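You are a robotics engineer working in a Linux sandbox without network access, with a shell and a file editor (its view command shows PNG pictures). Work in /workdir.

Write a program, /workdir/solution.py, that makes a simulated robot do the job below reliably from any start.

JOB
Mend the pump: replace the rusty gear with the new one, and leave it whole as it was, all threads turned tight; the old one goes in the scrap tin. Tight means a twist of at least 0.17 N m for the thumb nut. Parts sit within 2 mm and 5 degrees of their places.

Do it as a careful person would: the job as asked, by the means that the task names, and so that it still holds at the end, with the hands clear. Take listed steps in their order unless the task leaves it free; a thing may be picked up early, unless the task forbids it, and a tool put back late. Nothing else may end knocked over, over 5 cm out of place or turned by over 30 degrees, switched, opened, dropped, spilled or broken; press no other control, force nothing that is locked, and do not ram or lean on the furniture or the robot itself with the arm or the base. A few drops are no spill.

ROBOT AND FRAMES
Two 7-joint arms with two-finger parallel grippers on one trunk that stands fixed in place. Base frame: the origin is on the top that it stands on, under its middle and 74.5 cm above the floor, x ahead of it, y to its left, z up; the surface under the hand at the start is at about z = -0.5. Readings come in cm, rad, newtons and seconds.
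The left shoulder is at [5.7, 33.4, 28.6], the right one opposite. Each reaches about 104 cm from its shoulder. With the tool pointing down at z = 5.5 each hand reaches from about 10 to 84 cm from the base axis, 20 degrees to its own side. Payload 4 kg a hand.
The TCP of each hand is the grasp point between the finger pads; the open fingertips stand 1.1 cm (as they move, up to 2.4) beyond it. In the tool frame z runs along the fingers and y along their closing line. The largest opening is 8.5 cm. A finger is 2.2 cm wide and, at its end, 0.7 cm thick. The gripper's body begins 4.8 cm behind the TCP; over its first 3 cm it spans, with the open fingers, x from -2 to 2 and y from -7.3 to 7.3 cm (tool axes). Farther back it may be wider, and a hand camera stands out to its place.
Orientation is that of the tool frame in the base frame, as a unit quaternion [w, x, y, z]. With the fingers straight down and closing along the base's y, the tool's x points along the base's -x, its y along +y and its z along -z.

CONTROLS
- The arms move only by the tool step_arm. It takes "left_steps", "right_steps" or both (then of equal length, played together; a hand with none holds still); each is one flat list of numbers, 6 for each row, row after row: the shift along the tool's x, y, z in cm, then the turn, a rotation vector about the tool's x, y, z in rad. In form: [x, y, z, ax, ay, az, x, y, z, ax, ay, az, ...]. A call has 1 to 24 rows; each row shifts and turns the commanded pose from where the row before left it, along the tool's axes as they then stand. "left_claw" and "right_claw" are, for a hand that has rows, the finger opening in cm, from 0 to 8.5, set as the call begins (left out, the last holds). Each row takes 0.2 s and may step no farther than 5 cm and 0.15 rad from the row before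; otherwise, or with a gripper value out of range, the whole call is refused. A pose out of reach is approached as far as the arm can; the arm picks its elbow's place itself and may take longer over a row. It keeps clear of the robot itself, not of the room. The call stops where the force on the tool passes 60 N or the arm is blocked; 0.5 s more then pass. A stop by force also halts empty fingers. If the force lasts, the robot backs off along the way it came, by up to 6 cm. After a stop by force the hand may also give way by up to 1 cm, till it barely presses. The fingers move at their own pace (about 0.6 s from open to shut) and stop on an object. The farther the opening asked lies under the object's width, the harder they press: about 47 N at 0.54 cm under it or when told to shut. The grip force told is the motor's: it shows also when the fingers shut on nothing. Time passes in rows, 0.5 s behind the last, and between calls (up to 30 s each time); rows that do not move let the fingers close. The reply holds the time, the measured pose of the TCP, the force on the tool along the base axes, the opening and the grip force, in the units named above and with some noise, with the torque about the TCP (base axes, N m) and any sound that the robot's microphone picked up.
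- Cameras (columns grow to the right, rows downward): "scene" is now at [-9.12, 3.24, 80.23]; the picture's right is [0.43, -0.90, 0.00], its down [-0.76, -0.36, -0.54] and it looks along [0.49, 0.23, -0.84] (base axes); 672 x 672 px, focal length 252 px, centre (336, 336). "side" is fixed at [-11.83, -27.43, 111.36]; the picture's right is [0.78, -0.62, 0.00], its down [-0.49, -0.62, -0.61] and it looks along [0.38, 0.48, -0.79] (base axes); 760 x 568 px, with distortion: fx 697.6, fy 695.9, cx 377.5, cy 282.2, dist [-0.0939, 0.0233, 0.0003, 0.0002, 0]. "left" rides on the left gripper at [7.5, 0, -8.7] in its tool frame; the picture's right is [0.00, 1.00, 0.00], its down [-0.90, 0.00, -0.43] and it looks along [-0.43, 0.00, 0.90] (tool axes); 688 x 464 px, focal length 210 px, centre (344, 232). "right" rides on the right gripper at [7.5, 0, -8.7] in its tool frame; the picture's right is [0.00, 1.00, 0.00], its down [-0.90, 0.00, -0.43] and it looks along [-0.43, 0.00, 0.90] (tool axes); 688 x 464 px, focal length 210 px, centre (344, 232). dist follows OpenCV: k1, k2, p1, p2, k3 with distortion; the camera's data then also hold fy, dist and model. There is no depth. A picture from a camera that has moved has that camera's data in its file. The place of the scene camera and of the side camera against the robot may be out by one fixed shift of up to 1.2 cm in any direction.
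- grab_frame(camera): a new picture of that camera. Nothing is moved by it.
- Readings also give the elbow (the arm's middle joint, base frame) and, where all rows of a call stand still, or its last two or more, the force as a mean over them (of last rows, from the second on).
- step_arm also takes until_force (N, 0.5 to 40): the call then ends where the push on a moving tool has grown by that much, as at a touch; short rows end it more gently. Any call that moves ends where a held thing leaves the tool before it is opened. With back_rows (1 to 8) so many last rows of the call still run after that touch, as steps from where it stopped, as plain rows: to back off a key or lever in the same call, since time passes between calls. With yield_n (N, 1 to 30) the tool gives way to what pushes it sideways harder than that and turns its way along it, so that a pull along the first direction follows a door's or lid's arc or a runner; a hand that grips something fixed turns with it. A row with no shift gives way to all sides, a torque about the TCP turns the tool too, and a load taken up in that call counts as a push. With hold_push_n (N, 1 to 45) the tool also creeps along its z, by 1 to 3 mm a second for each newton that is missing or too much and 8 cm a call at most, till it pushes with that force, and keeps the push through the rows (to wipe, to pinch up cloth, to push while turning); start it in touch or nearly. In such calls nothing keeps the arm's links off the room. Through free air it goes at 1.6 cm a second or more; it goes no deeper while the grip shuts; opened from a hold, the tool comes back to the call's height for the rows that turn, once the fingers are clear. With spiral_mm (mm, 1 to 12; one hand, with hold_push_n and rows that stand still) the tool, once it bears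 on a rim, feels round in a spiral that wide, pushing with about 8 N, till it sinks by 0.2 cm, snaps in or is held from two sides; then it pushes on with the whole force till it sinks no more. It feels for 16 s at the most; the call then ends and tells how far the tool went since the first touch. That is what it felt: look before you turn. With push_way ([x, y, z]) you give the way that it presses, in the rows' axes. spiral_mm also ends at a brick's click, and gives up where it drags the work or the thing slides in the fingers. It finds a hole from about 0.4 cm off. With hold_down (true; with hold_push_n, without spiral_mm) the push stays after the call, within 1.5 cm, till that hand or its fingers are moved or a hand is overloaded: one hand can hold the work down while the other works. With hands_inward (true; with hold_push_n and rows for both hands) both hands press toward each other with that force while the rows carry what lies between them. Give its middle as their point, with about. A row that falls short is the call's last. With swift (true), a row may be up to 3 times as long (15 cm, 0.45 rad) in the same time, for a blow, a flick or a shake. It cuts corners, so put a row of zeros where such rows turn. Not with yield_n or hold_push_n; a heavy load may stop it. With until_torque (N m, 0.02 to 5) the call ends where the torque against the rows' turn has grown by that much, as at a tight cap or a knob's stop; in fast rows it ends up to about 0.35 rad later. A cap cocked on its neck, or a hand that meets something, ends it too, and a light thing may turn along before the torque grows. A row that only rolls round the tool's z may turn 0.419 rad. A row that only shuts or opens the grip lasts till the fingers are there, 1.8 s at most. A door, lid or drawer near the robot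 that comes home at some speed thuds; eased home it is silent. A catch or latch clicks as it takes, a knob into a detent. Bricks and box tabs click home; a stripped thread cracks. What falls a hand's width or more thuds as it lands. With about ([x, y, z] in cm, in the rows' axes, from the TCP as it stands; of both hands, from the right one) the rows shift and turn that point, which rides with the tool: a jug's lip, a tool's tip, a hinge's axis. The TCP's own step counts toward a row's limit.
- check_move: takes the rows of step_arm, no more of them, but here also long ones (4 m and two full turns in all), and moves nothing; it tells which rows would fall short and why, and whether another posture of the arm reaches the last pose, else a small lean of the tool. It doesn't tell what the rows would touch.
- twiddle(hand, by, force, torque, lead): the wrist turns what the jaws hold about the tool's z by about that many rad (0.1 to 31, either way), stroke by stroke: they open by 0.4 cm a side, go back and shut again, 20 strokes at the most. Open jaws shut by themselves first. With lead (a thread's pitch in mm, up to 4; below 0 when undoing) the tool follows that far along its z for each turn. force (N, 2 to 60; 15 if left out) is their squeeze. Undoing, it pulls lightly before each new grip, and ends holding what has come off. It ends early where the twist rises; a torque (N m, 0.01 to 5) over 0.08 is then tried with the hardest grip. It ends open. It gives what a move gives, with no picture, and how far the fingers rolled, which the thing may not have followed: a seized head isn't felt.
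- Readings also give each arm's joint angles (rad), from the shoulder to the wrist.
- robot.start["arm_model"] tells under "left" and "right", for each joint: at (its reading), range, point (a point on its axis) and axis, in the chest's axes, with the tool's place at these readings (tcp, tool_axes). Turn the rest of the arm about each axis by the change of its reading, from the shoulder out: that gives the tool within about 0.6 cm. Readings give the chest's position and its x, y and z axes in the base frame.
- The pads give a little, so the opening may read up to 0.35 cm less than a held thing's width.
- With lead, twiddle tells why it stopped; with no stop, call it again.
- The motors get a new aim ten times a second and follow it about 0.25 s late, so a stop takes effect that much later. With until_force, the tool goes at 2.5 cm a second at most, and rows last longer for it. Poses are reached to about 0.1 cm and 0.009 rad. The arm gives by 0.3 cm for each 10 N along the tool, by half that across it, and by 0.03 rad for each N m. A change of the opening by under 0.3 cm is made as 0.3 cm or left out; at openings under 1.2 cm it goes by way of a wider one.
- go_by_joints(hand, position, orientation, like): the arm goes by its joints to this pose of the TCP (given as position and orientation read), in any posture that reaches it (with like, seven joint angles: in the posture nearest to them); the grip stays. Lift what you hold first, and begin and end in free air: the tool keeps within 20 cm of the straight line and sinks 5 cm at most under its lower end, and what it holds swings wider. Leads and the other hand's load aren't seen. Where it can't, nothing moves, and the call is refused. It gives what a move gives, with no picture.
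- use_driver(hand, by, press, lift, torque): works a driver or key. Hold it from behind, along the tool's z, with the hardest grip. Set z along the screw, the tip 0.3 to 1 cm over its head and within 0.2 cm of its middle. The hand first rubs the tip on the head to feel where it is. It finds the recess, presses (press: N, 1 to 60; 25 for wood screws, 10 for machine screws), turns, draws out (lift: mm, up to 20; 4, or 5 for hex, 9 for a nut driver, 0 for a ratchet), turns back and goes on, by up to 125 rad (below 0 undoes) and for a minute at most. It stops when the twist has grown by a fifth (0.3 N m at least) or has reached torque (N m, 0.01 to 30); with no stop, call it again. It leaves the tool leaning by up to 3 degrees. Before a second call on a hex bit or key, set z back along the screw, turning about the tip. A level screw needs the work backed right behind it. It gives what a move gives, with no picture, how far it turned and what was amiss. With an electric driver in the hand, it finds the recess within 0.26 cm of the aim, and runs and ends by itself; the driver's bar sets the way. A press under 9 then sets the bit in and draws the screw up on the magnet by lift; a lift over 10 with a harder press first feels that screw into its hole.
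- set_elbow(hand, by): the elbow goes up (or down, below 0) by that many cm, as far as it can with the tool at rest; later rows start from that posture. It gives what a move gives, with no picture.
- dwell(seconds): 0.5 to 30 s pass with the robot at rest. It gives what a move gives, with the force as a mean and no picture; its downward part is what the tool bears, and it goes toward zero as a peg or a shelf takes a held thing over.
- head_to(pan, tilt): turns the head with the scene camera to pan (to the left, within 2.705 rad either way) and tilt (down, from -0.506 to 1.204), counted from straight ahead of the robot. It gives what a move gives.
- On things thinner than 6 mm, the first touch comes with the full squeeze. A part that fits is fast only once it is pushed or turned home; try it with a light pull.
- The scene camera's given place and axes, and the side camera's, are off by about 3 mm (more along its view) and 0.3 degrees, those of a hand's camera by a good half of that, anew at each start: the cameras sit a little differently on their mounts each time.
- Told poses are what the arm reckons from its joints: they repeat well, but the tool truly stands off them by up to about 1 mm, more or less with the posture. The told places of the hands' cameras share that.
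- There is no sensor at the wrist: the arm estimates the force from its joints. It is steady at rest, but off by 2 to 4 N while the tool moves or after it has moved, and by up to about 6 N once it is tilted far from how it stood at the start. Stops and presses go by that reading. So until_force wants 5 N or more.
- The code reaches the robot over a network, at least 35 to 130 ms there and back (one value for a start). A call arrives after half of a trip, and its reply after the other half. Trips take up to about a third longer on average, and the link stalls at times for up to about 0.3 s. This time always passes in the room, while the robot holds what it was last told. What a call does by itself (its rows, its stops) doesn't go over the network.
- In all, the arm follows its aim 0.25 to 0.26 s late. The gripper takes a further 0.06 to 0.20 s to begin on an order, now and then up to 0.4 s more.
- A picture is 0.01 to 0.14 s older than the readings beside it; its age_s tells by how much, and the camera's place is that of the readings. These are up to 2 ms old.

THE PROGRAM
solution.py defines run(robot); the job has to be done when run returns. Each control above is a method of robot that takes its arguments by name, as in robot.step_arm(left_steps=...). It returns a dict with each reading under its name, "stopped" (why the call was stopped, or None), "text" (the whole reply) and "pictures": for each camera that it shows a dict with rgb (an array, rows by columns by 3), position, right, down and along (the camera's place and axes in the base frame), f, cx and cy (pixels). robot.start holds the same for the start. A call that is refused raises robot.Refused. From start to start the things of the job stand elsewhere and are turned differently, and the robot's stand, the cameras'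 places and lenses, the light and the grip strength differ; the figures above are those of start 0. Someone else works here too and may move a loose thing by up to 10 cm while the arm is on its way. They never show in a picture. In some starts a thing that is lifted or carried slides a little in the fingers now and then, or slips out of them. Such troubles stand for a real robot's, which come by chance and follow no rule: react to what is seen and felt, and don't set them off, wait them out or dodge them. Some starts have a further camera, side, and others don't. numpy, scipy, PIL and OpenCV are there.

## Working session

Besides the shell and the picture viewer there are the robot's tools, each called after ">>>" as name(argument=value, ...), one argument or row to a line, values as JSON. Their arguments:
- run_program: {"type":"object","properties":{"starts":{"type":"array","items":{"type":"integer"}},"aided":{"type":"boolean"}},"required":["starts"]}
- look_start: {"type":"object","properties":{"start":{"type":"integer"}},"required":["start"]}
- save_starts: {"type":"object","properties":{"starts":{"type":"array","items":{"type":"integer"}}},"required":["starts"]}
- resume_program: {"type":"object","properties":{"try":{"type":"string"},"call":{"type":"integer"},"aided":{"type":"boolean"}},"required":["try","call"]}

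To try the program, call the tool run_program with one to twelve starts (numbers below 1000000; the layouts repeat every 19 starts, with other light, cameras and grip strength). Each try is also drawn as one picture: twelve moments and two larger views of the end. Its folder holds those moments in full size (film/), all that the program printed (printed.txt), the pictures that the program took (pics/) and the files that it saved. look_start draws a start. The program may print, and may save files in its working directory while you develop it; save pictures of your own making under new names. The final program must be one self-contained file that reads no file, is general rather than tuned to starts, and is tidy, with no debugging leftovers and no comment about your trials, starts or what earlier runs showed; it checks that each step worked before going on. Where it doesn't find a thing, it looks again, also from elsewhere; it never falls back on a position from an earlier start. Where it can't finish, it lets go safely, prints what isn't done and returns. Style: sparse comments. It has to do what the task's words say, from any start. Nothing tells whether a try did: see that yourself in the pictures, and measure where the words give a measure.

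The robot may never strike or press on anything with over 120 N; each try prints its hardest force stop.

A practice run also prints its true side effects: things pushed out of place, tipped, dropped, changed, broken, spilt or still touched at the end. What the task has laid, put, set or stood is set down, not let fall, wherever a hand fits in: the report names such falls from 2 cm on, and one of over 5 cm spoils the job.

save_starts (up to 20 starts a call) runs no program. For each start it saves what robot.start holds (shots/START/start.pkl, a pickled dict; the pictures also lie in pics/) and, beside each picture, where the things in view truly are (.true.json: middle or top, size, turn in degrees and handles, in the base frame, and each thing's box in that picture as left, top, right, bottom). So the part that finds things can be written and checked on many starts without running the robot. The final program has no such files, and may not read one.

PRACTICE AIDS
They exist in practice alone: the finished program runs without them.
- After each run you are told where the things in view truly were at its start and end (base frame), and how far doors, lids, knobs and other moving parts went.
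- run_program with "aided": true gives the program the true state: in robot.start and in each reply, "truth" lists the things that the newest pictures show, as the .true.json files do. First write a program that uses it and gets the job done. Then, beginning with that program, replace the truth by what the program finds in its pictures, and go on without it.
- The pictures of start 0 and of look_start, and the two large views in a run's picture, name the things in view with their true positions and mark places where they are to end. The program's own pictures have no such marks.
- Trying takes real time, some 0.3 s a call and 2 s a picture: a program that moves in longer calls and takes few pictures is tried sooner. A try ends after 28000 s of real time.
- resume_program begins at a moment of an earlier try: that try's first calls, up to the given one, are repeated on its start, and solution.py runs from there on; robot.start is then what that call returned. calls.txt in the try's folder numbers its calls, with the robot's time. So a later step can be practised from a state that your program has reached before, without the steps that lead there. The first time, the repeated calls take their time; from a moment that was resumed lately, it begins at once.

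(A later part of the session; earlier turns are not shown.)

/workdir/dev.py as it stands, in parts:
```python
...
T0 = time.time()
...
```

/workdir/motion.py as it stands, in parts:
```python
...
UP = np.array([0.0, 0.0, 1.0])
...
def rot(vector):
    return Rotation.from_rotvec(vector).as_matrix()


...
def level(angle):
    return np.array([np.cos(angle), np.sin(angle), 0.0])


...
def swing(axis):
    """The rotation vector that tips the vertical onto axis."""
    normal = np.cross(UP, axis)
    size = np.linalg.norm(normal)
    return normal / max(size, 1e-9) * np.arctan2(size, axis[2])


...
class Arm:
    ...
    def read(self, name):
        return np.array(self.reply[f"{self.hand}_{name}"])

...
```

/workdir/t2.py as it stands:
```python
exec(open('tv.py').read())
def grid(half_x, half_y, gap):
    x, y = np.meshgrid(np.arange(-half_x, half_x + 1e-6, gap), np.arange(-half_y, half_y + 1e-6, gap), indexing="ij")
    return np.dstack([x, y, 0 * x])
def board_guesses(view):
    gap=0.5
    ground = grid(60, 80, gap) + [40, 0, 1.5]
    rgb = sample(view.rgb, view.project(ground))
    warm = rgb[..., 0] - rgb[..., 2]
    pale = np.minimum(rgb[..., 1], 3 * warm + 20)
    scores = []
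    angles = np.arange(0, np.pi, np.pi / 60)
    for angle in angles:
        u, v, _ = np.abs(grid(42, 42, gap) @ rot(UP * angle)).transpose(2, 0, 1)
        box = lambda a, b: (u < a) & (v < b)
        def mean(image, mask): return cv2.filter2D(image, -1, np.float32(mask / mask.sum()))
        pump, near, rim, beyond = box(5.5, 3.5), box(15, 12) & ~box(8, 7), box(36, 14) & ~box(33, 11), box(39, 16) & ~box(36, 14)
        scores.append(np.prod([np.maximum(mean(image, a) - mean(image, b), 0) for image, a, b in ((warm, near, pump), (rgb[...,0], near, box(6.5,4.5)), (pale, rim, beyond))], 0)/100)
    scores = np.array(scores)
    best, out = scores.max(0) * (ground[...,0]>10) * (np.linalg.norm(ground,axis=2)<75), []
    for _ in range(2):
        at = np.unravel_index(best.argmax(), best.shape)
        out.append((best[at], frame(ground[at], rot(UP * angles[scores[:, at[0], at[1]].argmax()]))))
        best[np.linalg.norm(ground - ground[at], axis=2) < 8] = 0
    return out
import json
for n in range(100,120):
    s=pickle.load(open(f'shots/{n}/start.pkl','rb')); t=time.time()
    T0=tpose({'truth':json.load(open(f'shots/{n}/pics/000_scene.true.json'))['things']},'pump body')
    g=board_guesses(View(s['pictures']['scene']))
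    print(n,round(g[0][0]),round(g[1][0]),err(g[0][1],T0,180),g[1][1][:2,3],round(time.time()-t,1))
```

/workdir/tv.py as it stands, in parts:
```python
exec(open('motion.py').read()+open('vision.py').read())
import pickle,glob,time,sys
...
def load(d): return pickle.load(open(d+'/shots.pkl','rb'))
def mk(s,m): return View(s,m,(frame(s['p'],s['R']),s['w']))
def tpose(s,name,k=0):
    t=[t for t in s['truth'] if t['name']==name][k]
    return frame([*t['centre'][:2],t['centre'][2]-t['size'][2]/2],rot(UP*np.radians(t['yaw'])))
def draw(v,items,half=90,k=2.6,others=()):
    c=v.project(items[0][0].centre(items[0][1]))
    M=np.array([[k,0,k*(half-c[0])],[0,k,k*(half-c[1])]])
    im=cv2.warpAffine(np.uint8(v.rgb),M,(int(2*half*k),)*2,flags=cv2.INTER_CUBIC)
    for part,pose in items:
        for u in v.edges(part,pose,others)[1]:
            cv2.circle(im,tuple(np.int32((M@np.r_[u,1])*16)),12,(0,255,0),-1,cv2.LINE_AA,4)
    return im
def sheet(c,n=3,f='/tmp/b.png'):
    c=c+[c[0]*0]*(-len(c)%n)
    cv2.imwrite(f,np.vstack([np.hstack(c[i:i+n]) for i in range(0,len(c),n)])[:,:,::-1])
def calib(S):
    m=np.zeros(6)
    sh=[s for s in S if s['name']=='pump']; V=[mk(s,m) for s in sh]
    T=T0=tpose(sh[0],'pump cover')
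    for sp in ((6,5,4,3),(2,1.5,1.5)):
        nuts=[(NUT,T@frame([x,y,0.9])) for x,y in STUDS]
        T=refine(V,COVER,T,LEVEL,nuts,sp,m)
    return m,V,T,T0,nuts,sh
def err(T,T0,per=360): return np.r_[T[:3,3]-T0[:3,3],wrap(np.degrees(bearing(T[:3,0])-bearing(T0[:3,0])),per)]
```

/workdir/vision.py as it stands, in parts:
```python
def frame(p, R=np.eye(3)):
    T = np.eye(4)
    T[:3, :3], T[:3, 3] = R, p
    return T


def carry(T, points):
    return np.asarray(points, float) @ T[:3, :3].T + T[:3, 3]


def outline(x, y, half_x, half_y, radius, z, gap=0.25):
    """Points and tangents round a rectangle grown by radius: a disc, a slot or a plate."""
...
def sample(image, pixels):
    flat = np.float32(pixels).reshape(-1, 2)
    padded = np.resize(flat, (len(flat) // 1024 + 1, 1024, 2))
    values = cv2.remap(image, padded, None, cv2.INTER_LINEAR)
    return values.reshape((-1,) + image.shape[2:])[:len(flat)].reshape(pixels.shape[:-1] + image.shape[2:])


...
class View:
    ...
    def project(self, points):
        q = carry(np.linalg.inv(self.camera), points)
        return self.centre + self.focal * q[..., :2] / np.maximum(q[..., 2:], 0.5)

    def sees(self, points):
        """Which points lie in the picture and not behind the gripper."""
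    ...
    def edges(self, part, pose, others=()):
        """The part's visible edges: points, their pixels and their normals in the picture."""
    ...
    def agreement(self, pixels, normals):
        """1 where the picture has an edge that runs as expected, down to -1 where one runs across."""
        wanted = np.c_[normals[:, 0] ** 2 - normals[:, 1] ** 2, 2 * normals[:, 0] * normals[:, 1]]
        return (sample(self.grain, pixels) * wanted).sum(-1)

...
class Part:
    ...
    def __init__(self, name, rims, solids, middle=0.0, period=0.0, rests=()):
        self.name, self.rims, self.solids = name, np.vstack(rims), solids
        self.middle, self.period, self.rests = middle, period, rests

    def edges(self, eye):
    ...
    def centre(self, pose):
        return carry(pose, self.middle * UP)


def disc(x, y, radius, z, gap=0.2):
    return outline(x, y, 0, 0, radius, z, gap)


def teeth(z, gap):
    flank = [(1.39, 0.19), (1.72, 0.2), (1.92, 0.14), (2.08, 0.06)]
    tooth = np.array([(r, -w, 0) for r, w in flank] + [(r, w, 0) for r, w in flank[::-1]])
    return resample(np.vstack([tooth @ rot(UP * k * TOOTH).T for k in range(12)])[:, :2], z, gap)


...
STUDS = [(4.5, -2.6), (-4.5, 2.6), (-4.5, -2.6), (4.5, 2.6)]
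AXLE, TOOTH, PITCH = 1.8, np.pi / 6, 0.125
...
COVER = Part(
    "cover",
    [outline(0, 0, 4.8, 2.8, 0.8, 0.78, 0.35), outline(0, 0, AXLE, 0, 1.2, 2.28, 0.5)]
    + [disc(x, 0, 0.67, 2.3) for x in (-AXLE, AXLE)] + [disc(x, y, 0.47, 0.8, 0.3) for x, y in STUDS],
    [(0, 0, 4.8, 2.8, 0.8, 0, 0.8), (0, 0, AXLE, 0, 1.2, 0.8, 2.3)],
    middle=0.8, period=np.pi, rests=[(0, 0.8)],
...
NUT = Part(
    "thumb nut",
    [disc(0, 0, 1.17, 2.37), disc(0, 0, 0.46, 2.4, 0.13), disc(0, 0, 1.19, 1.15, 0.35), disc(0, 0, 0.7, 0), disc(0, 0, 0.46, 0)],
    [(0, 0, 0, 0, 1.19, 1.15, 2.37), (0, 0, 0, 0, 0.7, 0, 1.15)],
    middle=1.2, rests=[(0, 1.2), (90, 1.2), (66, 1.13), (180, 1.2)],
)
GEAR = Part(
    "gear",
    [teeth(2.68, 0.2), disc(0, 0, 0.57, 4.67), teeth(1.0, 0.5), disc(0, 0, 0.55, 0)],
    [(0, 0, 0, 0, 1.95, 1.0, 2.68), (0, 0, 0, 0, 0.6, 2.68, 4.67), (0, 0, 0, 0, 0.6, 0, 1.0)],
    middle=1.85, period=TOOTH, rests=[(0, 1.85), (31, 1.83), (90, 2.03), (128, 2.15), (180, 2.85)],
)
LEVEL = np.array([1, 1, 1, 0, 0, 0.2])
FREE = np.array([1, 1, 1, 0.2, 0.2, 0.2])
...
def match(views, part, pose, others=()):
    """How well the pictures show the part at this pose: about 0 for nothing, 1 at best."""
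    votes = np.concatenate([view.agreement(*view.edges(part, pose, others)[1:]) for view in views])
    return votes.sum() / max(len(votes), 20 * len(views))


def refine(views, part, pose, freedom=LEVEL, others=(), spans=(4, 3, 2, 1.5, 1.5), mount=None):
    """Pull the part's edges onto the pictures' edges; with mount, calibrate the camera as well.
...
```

View /tmp/a.png

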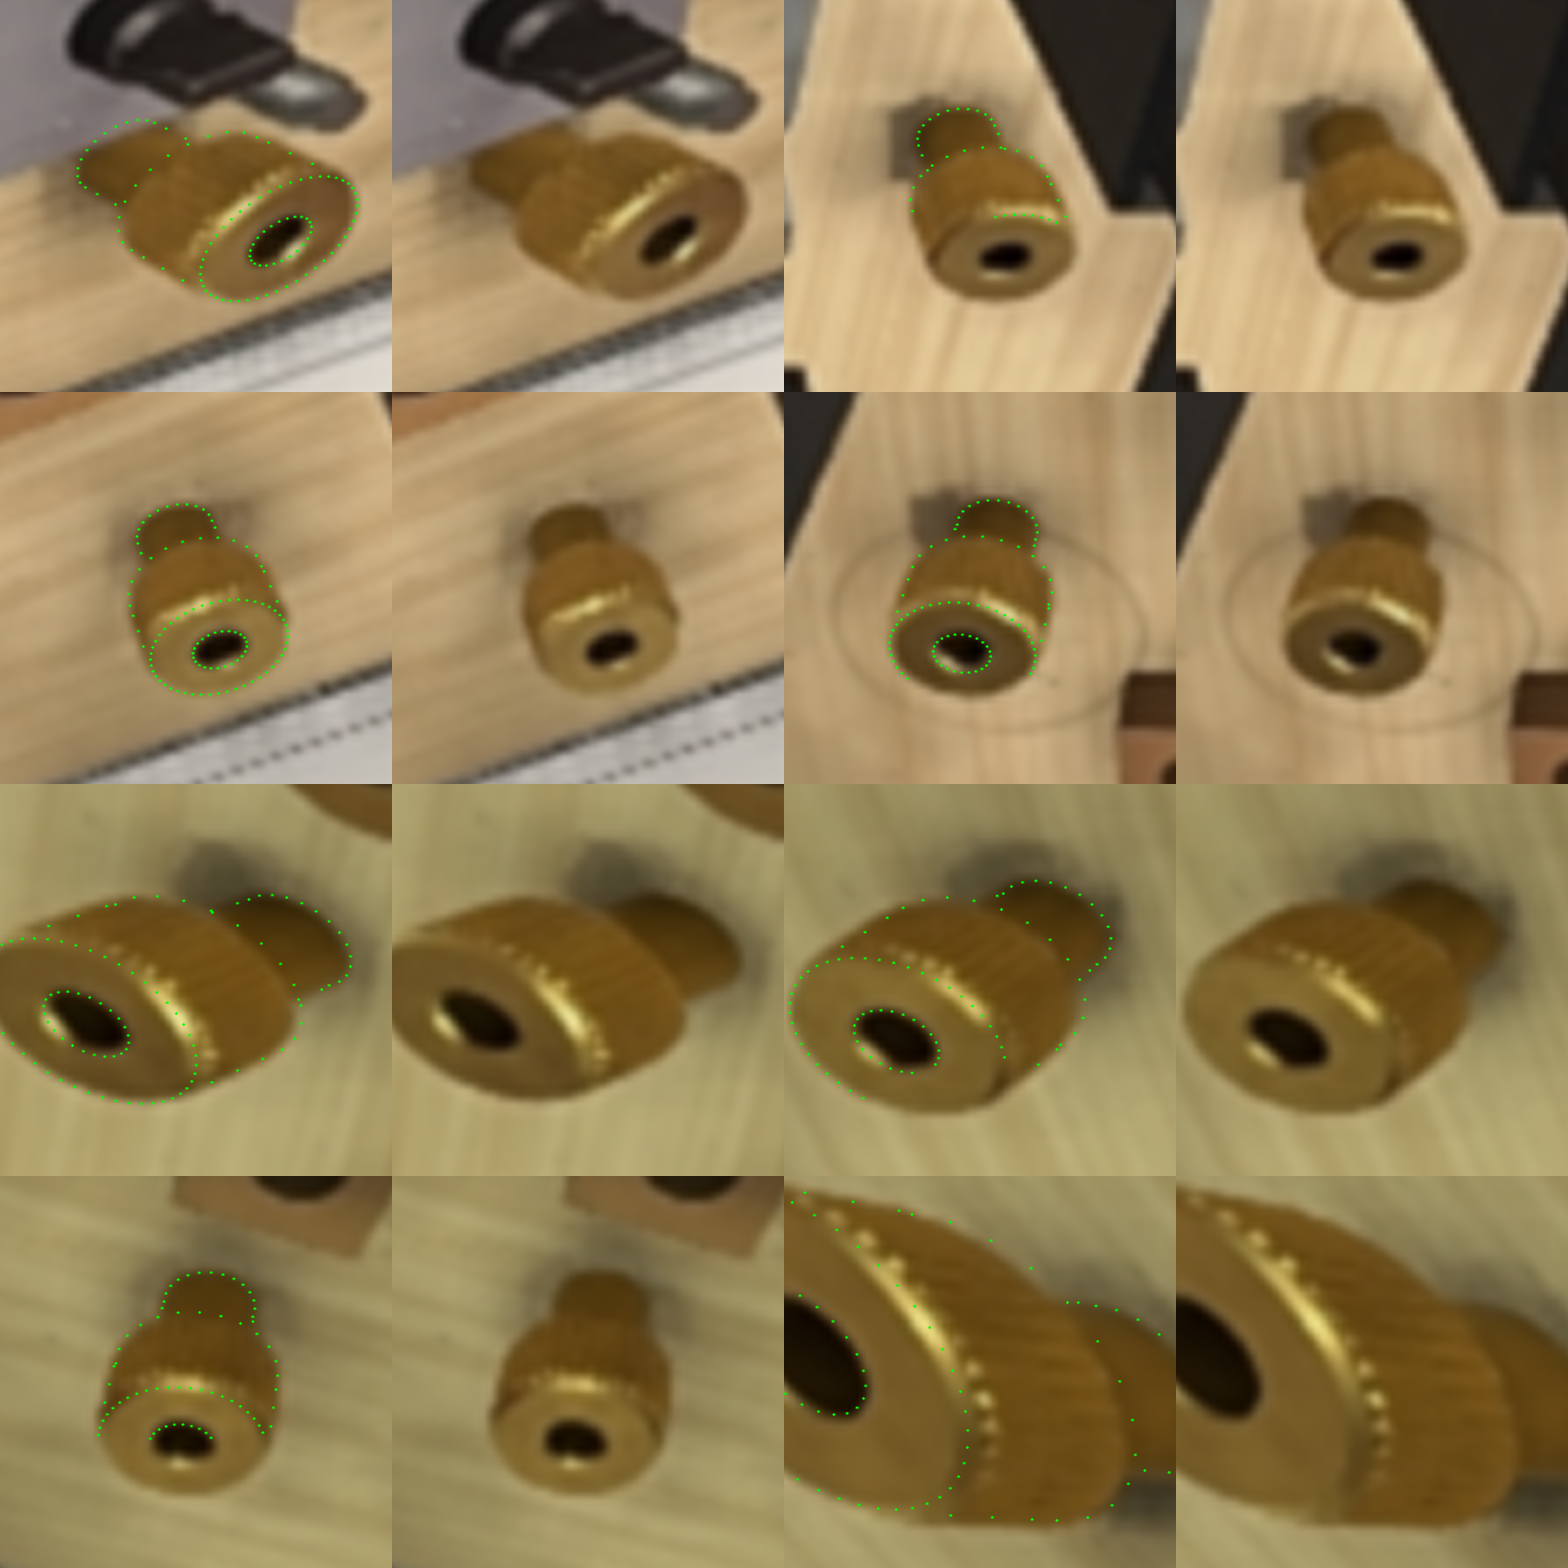

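```bash
cd /workdir && cat > t3.py <<'E'
exec(open('tv.py').read())
def hue(rgb): return np.log((rgb[...,[0,2]]+8)/(rgb[...,1:2]+8))
def col(V,P): 
    c=np.vstack([sample(v.rgb,v.project(P[v.sees(P)])) for v in V]); return np.r_[np.median(hue(c),0),np.log(np.median(c[:,1]))]
ims=[]
for d in sorted(glob.glob('runs/00[79]*')):
    S=load(d); m,V,T,T0,nuts,sh=calib(S)
    dz=T[2,3]-T0[2,3]; m[:3]+=V[0].told[:3,:3].T@[0,0,-dz]; T[2,3]-=dz
    wood=col(V,carry(T,outline(0,0,9,9,1,-3.2)[:,:3]))
    steel=col(V,carry(T,outline(0,0,2,2.5,0.1,.8)[:,:3]))
    brass=col(V,carry(T,np.vstack([disc(x,y,.9,3.2) for x,y in STUDS])[:,:3]))
    rust=col(V,carry(T,disc(1.8,0,.3,2)[:,:3])); drive=col(V,carry(T,disc(-1.8,0,.3,2)[:,:3]))
    O=[mk(S[0],m)]
    tin=col(O,carry(T,disc(-23.5,1.5,3,-2)[:,:3]))
    g=[s for s in S if s['name']=='gear']
    gear=col([mk(s,m) for s in g[-1:]],carry(tpose(g[-1],'new gear'),disc(0,0,1,2.7)[:,:3])) if g else wood
    print(d[14:],*[(x-wood).round(2) for x in (2*wood,steel,gear,brass,rust,drive,tin)])
    if d[14:] in ('9','13','20','23'):
        G=[mk(s,m) for s in g[:3]]; P0=tpose(g[0],'new gear'); P=refine(G,GEAR,P0,FREE)
        print('   gear',err(P,P0,30),np.degrees(swing(P[:3,2])),match(G,GEAR,P))
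        ims+=[draw(v,[(GEAR,P)],50,4) for v in G[:2]]
        ims+=[draw(v,[(GEAR,P)],50,4) for v in V if v.sees(P[None,:3,3])[0]][:2]
sheet(ims,4,'/tmp/a.png')
E
python t3.py 2>&1 | grep -v -i "warn\|ret"
```

```text
13 [ 0.07 -0.36  5.09] [-0.08  0.3  -0.15] [-0.07  0.29 -0.29] [ 0.1  -0.38 -0.39] [ 0.32 -0.04 -1.18] [-0.03  0.22 -1.33] [ 0.84  0.34 -1.25]
   gear [-0.093 -0.037 -0.094  0.141] [ 0.127  2.202 -0.   ] 0.631954910714597
5 [ 0.21 -0.22  5.14] [-0.1   0.22 -0.09] [0. 0. 0.] [ 0.05 -0.35 -0.37] [ 0.25 -0.02 -1.07] [-0.05  0.15 -1.36] [ 0.63 -0.04 -1.14]
9 [ 0.14 -0.27  5.19] [-0.12  0.27 -0.34] [-0.11  0.26 -0.31] [ 0.04 -0.33 -0.33] [ 0.26  0.05 -1.24] [-0.06  0.22 -1.47] [ 0.75  0.33 -1.18]
   gear [-0.034 -0.002 -0.006 -0.551] [ 0.654 -0.152  0.   ] 0.6480779102905261
20 [ 0.17 -0.28  5.01] [-0.13  0.25 -0.15] [-0.12  0.22 -0.33] [ 0.08 -0.39 -0.34] [ 0.23 -0.02 -1.34] [-0.07  0.18 -1.41] [ 0.72  0.14 -1.08]
   gear [-0.067 -0.09  -0.037  0.306] [-0.423  2.159  0.   ] 0.5998744920590291
21 [ 0.17 -0.28  5.05] [-0.12  0.23 -0.3 ] [-0.03  0.16 -0.62] [ 0.04 -0.38 -0.34] [ 0.26 -0.02 -1.24] [-0.05  0.16 -1.42] [ 0.77  0.33 -1.37]
22 [ 0.15 -0.31  5.12] [-0.12  0.25 -0.33] [-0.09  0.23 -0.62] [ 0.04 -0.27 -0.41] [ 0.28 -0.05 -1.39] [-0.05  0.18 -1.49] [ 0.8   0.34 -1.28]
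23 [ 0.12 -0.48  5.23] [-0.11  0.38 -0.27] [-0.06  0.35 -0.47] [ 0.04 -0.46 -0.25] [ 0.33 -0.03 -1.26] [-0.01  0.29 -1.46] [ 0.81  0.16 -1.3 ]
   gear [ 0.017 -0.081 -0.069  0.169] [-1.164  0.868  0.   ] 0.6459813540251464
25 [ 0.16 -0.19  5.25] [-0.13  0.24 -0.37] [-0.13  0.23 -0.17] [ 0.06 -0.35 -0.42] [ 0.22  0.08 -1.28] [-0.07  0.2  -1.57] [nan nan nan]
26 [ 0.18 -0.37  5.08] [-0.13  0.31 -0.25] [-0.08  0.3  -0.53] [ 0.06 -0.35 -0.4 ] [ 0.31  0.01 -1.25] [-0.05  0.23 -1.47] [nan nan nan]
27 [ 0.09 -0.33  5.26] [-0.08  0.23 -0.42] [-0.09  0.22 -0.35] [ 0.07 -0.27 -0.44] [ 0.25 -0.01 -1.3 ] [-0.03  0.18 -1.58] [ 0.76  0.28 -1.29]
29 [ 0.09 -0.33  5.17] [-0.07  0.33 -0.47] [-0.08  0.3  -0.32] [ 0.15 -0.45 -0.62] [ 0.27  0.07 -1.26] [-0.05  0.26 -1.54] [ 0.74  0.15 -1.18]
31 [ 0.1  -0.21  5.29] [-0.12  0.23 -0.3 ] [-0.08  0.23 -0.52] [ 0.07 -0.47 -0.34] [ 0.34 -0.04 -1.35] [-0.04  0.17 -1.32] [ 0.82  0.14 -1.3 ]
35 [ 0.11 -0.27  5.15] [-0.11  0.27 -0.31] [-0.07  0.26 -0.42] [ 0.09 -0.44 -0.38] [ 0.27 -0.07 -1.2 ] [-0.03  0.2  -1.81] [ 0.77  0.12 -1.19]
36 [ 0.19 -0.43  5.02] [-0.1   0.33 -0.27] [-0.13  0.39 -0.1 ] [ 0.07 -0.58 -0.26] [ 0.31 -0.06 -1.24] [-0.02  0.25 -1.73] [ 0.8  -0.03 -1.22]
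37 [ 0.11 -0.25  5.15] [-0.11  0.24 -0.29] [-0.1   0.22 -0.7 ] [ 0.06 -0.41 -0.36] [ 0.26  0.01 -1.39] [-0.06  0.19 -1.43] [ 0.81  0.05 -1.31]
```

View /tmp/a.png

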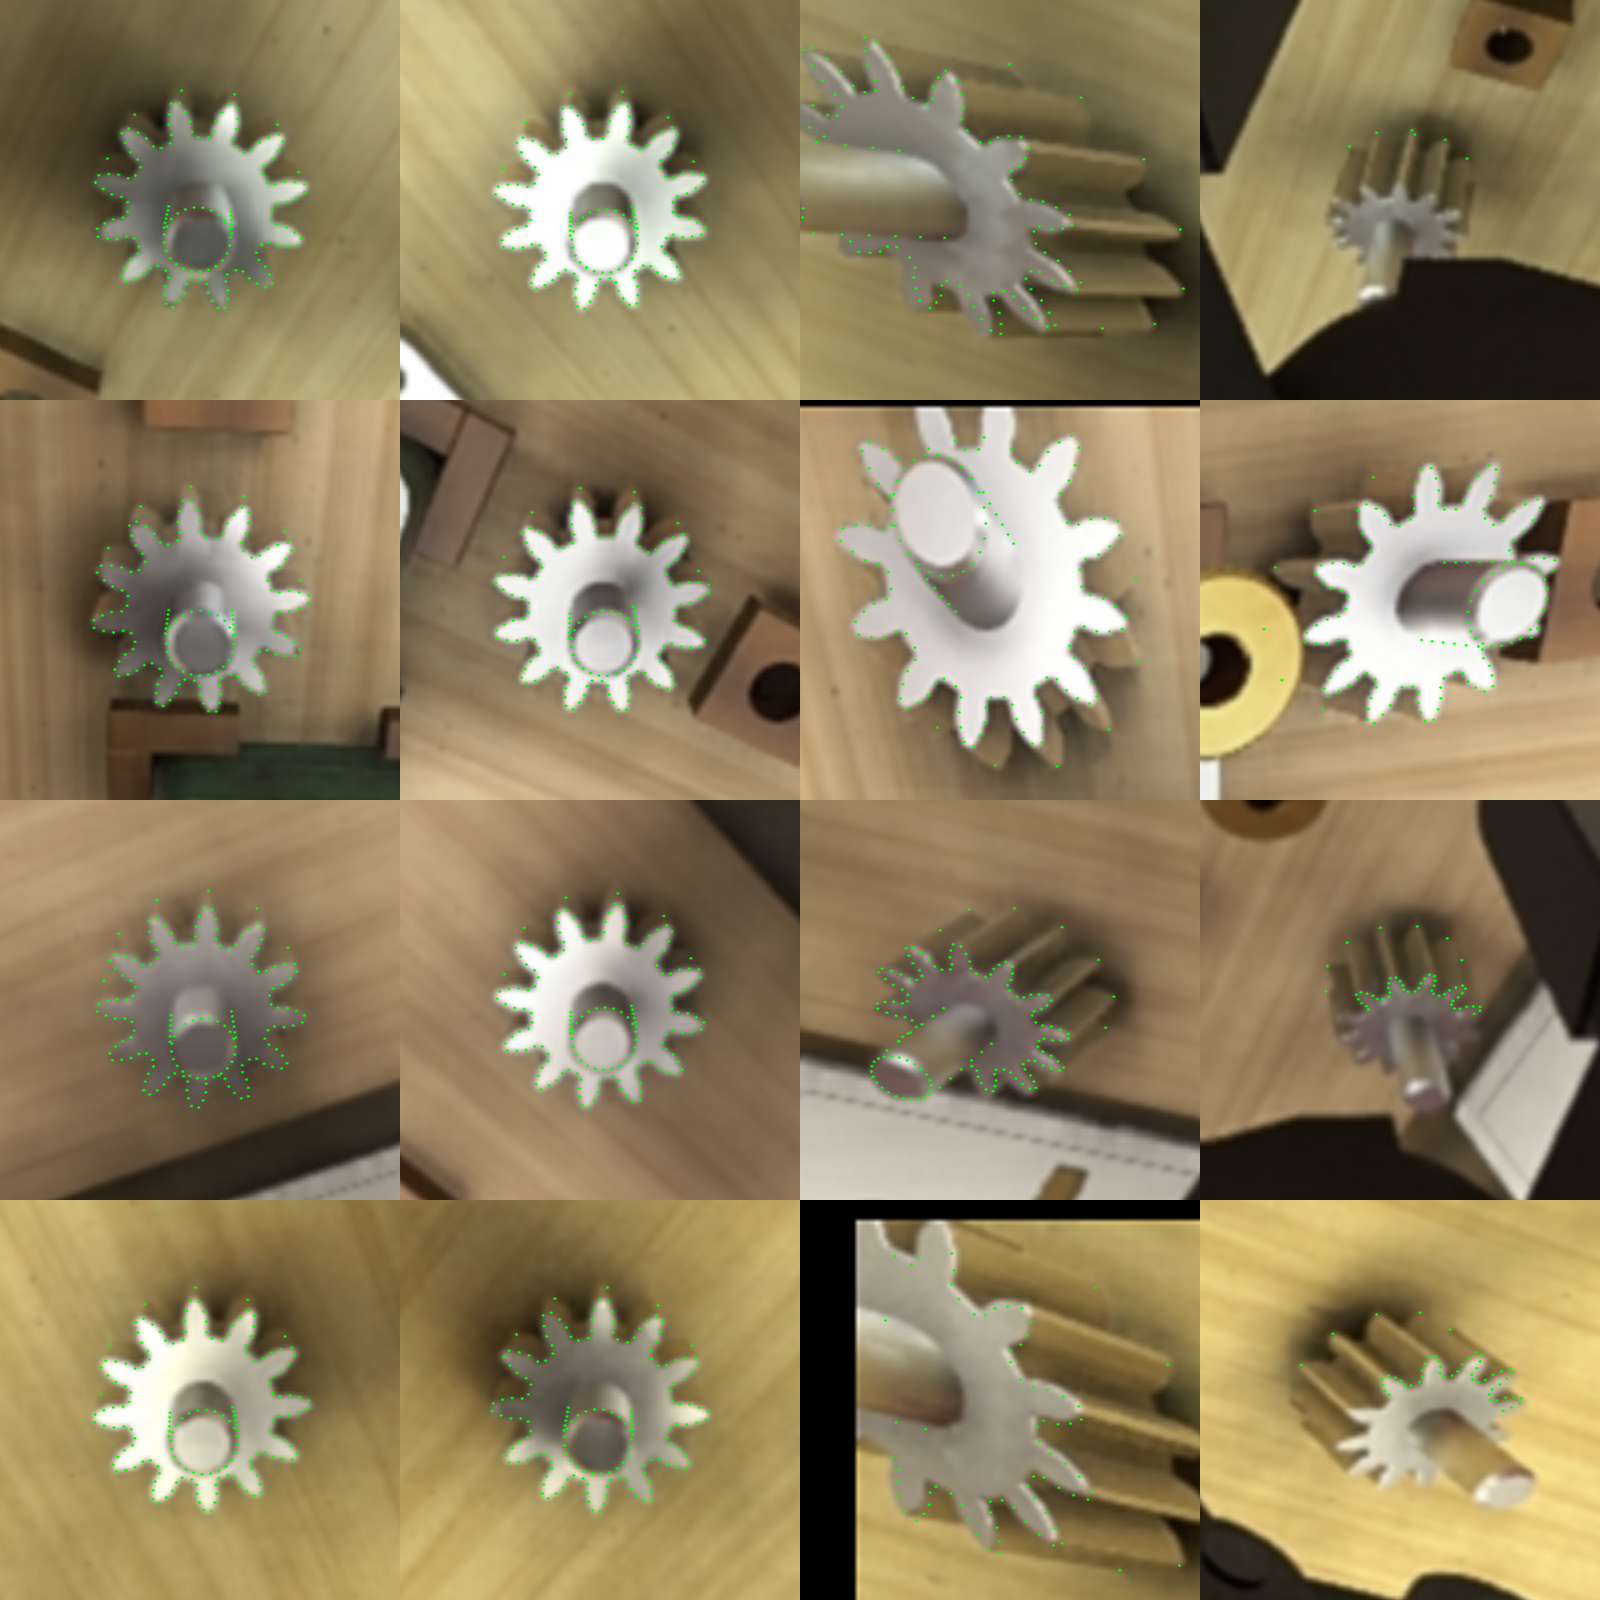

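```bash
cd /workdir && python - <<'E'
s=open('vision.py').read()
s=s.replace('''def teeth(z, gap):''','''def ridges(foot, top):
    return [np.r_[2.05 * level(k * TOOTH) + z * UP, UP] for k in range(12) for z in np.linspace(foot, top, 4)]


def teeth(z, gap):''')
s=s.replace("teeth(1.0, 0.5), disc(0, 0, 0.55, 0)]","teeth(1.0, 0.3), disc(0, 0, 0.55, 0), ridges(1.25, 2.45)]")
s=s.replace("1.19, 1.15, 0.35","1.19, 1.2, 0.35").replace("1.19, 1.15, 2.37","1.19, 1.2, 2.37").replace("0.7, 0, 1.15)","0.7, 0, 1.2)")
s+='''

def grid(half_x, half_y, gap):
    x, y = np.meshgrid(*(gap * np.arange(-round(h / gap), round(h / gap) + 1) for h in (half_x, half_y)), indexing="ij")
    return np.dstack([x, y, 0 * x])


def scan(views, part, pose, shifts, others=()):
    """The best match among shifted copies of the pose, with that copy."""
    votes, count = np.zeros(len(shifts)), 0
    for view in views:
        points, pixels, normals = view.edges(part, pose, others)
        if len(points):
            drift = view.project(points.mean(0) + shifts) - view.project(points.mean(0))
            votes += view.agreement(np.float32(pixels) + np.float32(drift)[:, None], normals).sum(1)
            count += len(points)
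    return votes.max() / max(count, 20 * len(views)), frame(shifts[votes.argmax()]) @ pose


def best_fit(views, part, poses, shifts, freedom, others=()):
    """Scan from each of the poses, refine the most promising, and return match and pose of the best."""
    rough = sorted((scan(views, part, pose, shifts.reshape(-1, 3), others) for pose in poses), key=lambda fit: -fit[0])
    fine = [refine(views, part, pose, freedom, others) for _, pose in rough[:5]]
    return max(((match(views, part, pose, others), pose) for pose in fine), key=lambda fit: fit[0])


def resting(part, place):
    """The poses in which the part can lie on a top at this place."""
    poses = []
    for tilt, height in part.rests:
        for way in np.arange(1 if tilt % 180 == 0 else 24) * np.pi / 12:
            for spin in part.spins:
                R = rot(UP * way) @ rot([0, np.radians(tilt), 0]) @ rot(UP * spin)
                poses.append(frame(place + height * UP, R) @ frame(-part.middle * UP))
    return poses
'''
s=s.replace("self.middle, self.period, self.rests = middle, period, rests","self.middle, self.period, self.rests = middle, period, rests\n        self.spins = np.arange(0, period + 1e-9, np.radians(10.01 if period < 1 else 5.001))")
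open('vision.py','w').write(s)
s=open('tv.py').read()
s=s.replace("    return m,V,T,T0,nuts,sh","    dz=T[2,3]-T0[2,3]; m[:3]+=V[0].told[:3,:3].T@[0,0,-dz]; T[2,3]-=dz\n    return m,V,T,T0,nuts,sh")
open('tv.py','w').write(s)
E
cat > t3.py <<'E'
exec(open('tv.py').read())
rng=np.random.default_rng(0); ims=[]
def tl(P): return round(np.degrees(np.arccos(P[2,2])),1)
for d in sorted(glob.glob('runs/00[79]*')):
    S=load(d); m,V,T,T0,nuts,sh=calib(S); floor=T[2,3]-3.2
    t=time.time(); O=[mk(S[0],np.zeros(6))]
    G0=frame(T0[:3,3]+[*rng.uniform(-1.8,1.8,2),0.5],T0[:3,:3]@rot(UP*.04))
    sc,P=best_fit(O,COVER,[G0@frame(z*UP,rot(UP*a)) for a in np.radians([-6,-3,0,3,6]) for z in(-1.5,-.75,0,.75,1.5)],grid(3.5,3.5,.25),LEVEL)
    print(d[14:],'over',round(sc,2),err(P,T),round(time.time()-t,1))
    g=[s for s in S if s['name']=='gear'][:3]
    if not g: continue
    G=[mk(s,m) for s in g]; tr=[t for t in g[-1]['truth'] if t['name']=='new gear'][0]
    t=time.time(); near=np.r_[tr['centre'][:2]+rng.uniform(-1,1,2),floor]
    sc,P=best_fit(G,GEAR,resting(GEAR,near),grid(2,2,.2),FREE)
    print('    gear',round(sc,2),carry(P,2.35*UP)-tr['centre'],tl(P),tr['tilt'],round(GEAR.centre(P)[2]-floor,2),round(time.time()-t,1),'nut there',round(best_fit(G,NUT,resting(NUT,near),grid(2,2,.2),FREE)[0],2))
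    if tr['tilt']>5: ims+=[draw(v,[(GEAR,P)],50,4) for v in G]
sheet(ims,3,'/tmp/a.png')
E
python t3.py
```

```text
13 over 0.51 [-0.079 -0.018 -0.13  -0.198] 0.3
    gear 0.51 [-0.001 -0.041 -0.098] 2.0 0 1.75 3.1 nut there 0.27
5 over 0.56 [-0.391  0.229  0.521 -0.487] 0.3
9 over 0.53 [-0.124  0.229 -0.097 -0.38 ] 0.3
    gear 0.55 [-0.038 -0.033 -0.007] 0.6 0 1.84 3.0 nut there 0.41
20 over 0.49 [ 0.222  0.042 -0.43  -0.27 ] 0.3
    gear 0.47 [ 0.024 -0.07  -0.033] 2.0 0 1.82 2.9 nut there 0.36
21 over 0.5 [-0.107  0.228 -0.058 -0.449] 0.3
    gear 0.5 [-0.022 -0.034 -0.128] 30.1 31 1.79 3.1 nut there 0.29
22 over 0.5 [-0.102 -0.345  0.127 -0.246] 0.3
    gear 0.47 [ 0.008  0.018 -0.103] 3.7 0 1.75 2.9 nut there 0.24
23 over 0.52 [-0.103 -0.023  0.178  0.021] 0.3
    gear 0.52 [ 0.052 -0.03  -0.072] 1.2 0 1.78 2.9 nut there 0.27
25 over 0.56 [ 0.094  0.052 -0.156  0.226] 0.3
    gear 0.54 [-0.072  0.032 -0.004] 1.7 0 1.85 3.0 nut there 0.35
26 over 0.54 [ 0.213 -0.062 -0.195  0.201] 0.3
    gear 0.48 [ 0.041  0.005 -0.108] 2.0 0 1.74 3.0 nut there 0.39
27 over 0.59 [ 0.012 -0.048 -0.015  0.091] 0.3
    gear 0.55 [-0.013  0.006 -0.026] 0.7 0 1.82 3.0 nut there 0.33
29 over 0.54 [ 0.261  0.195  0.109 -0.211] 0.3
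    gear 0.34 [-0.112 -0.371 -0.983] 92.1 0 1.38 3.1 nut there 0.54
31 over 0.52 [-0.176  0.021  0.229 -0.122] 0.3
    gear 0.48 [ 0.004 -0.001 -0.061] 1.5 0 1.79 2.9 nut there 0.3
35 over 0.57 [-0.169 -0.211 -0.032 -0.469] 0.3
    gear 0.52 [ 0.05  -0.048 -0.031] 1.1 0 1.82 2.9 nut there 0.28
36 over 0.55 [ 0.214  0.303 -0.362  0.101] 0.3
    gear 0.56 [ 0.032  0.056 -0.095] 28.8 30 1.82 2.9 nut there 0.31
37 over 0.53 [ 0.017 -0.001  0.198 -0.338] 0.3
    gear 0.48 [-0.025  0.075 -0.05 ] 1.8 0 1.8 2.9 nut there 0.23
```

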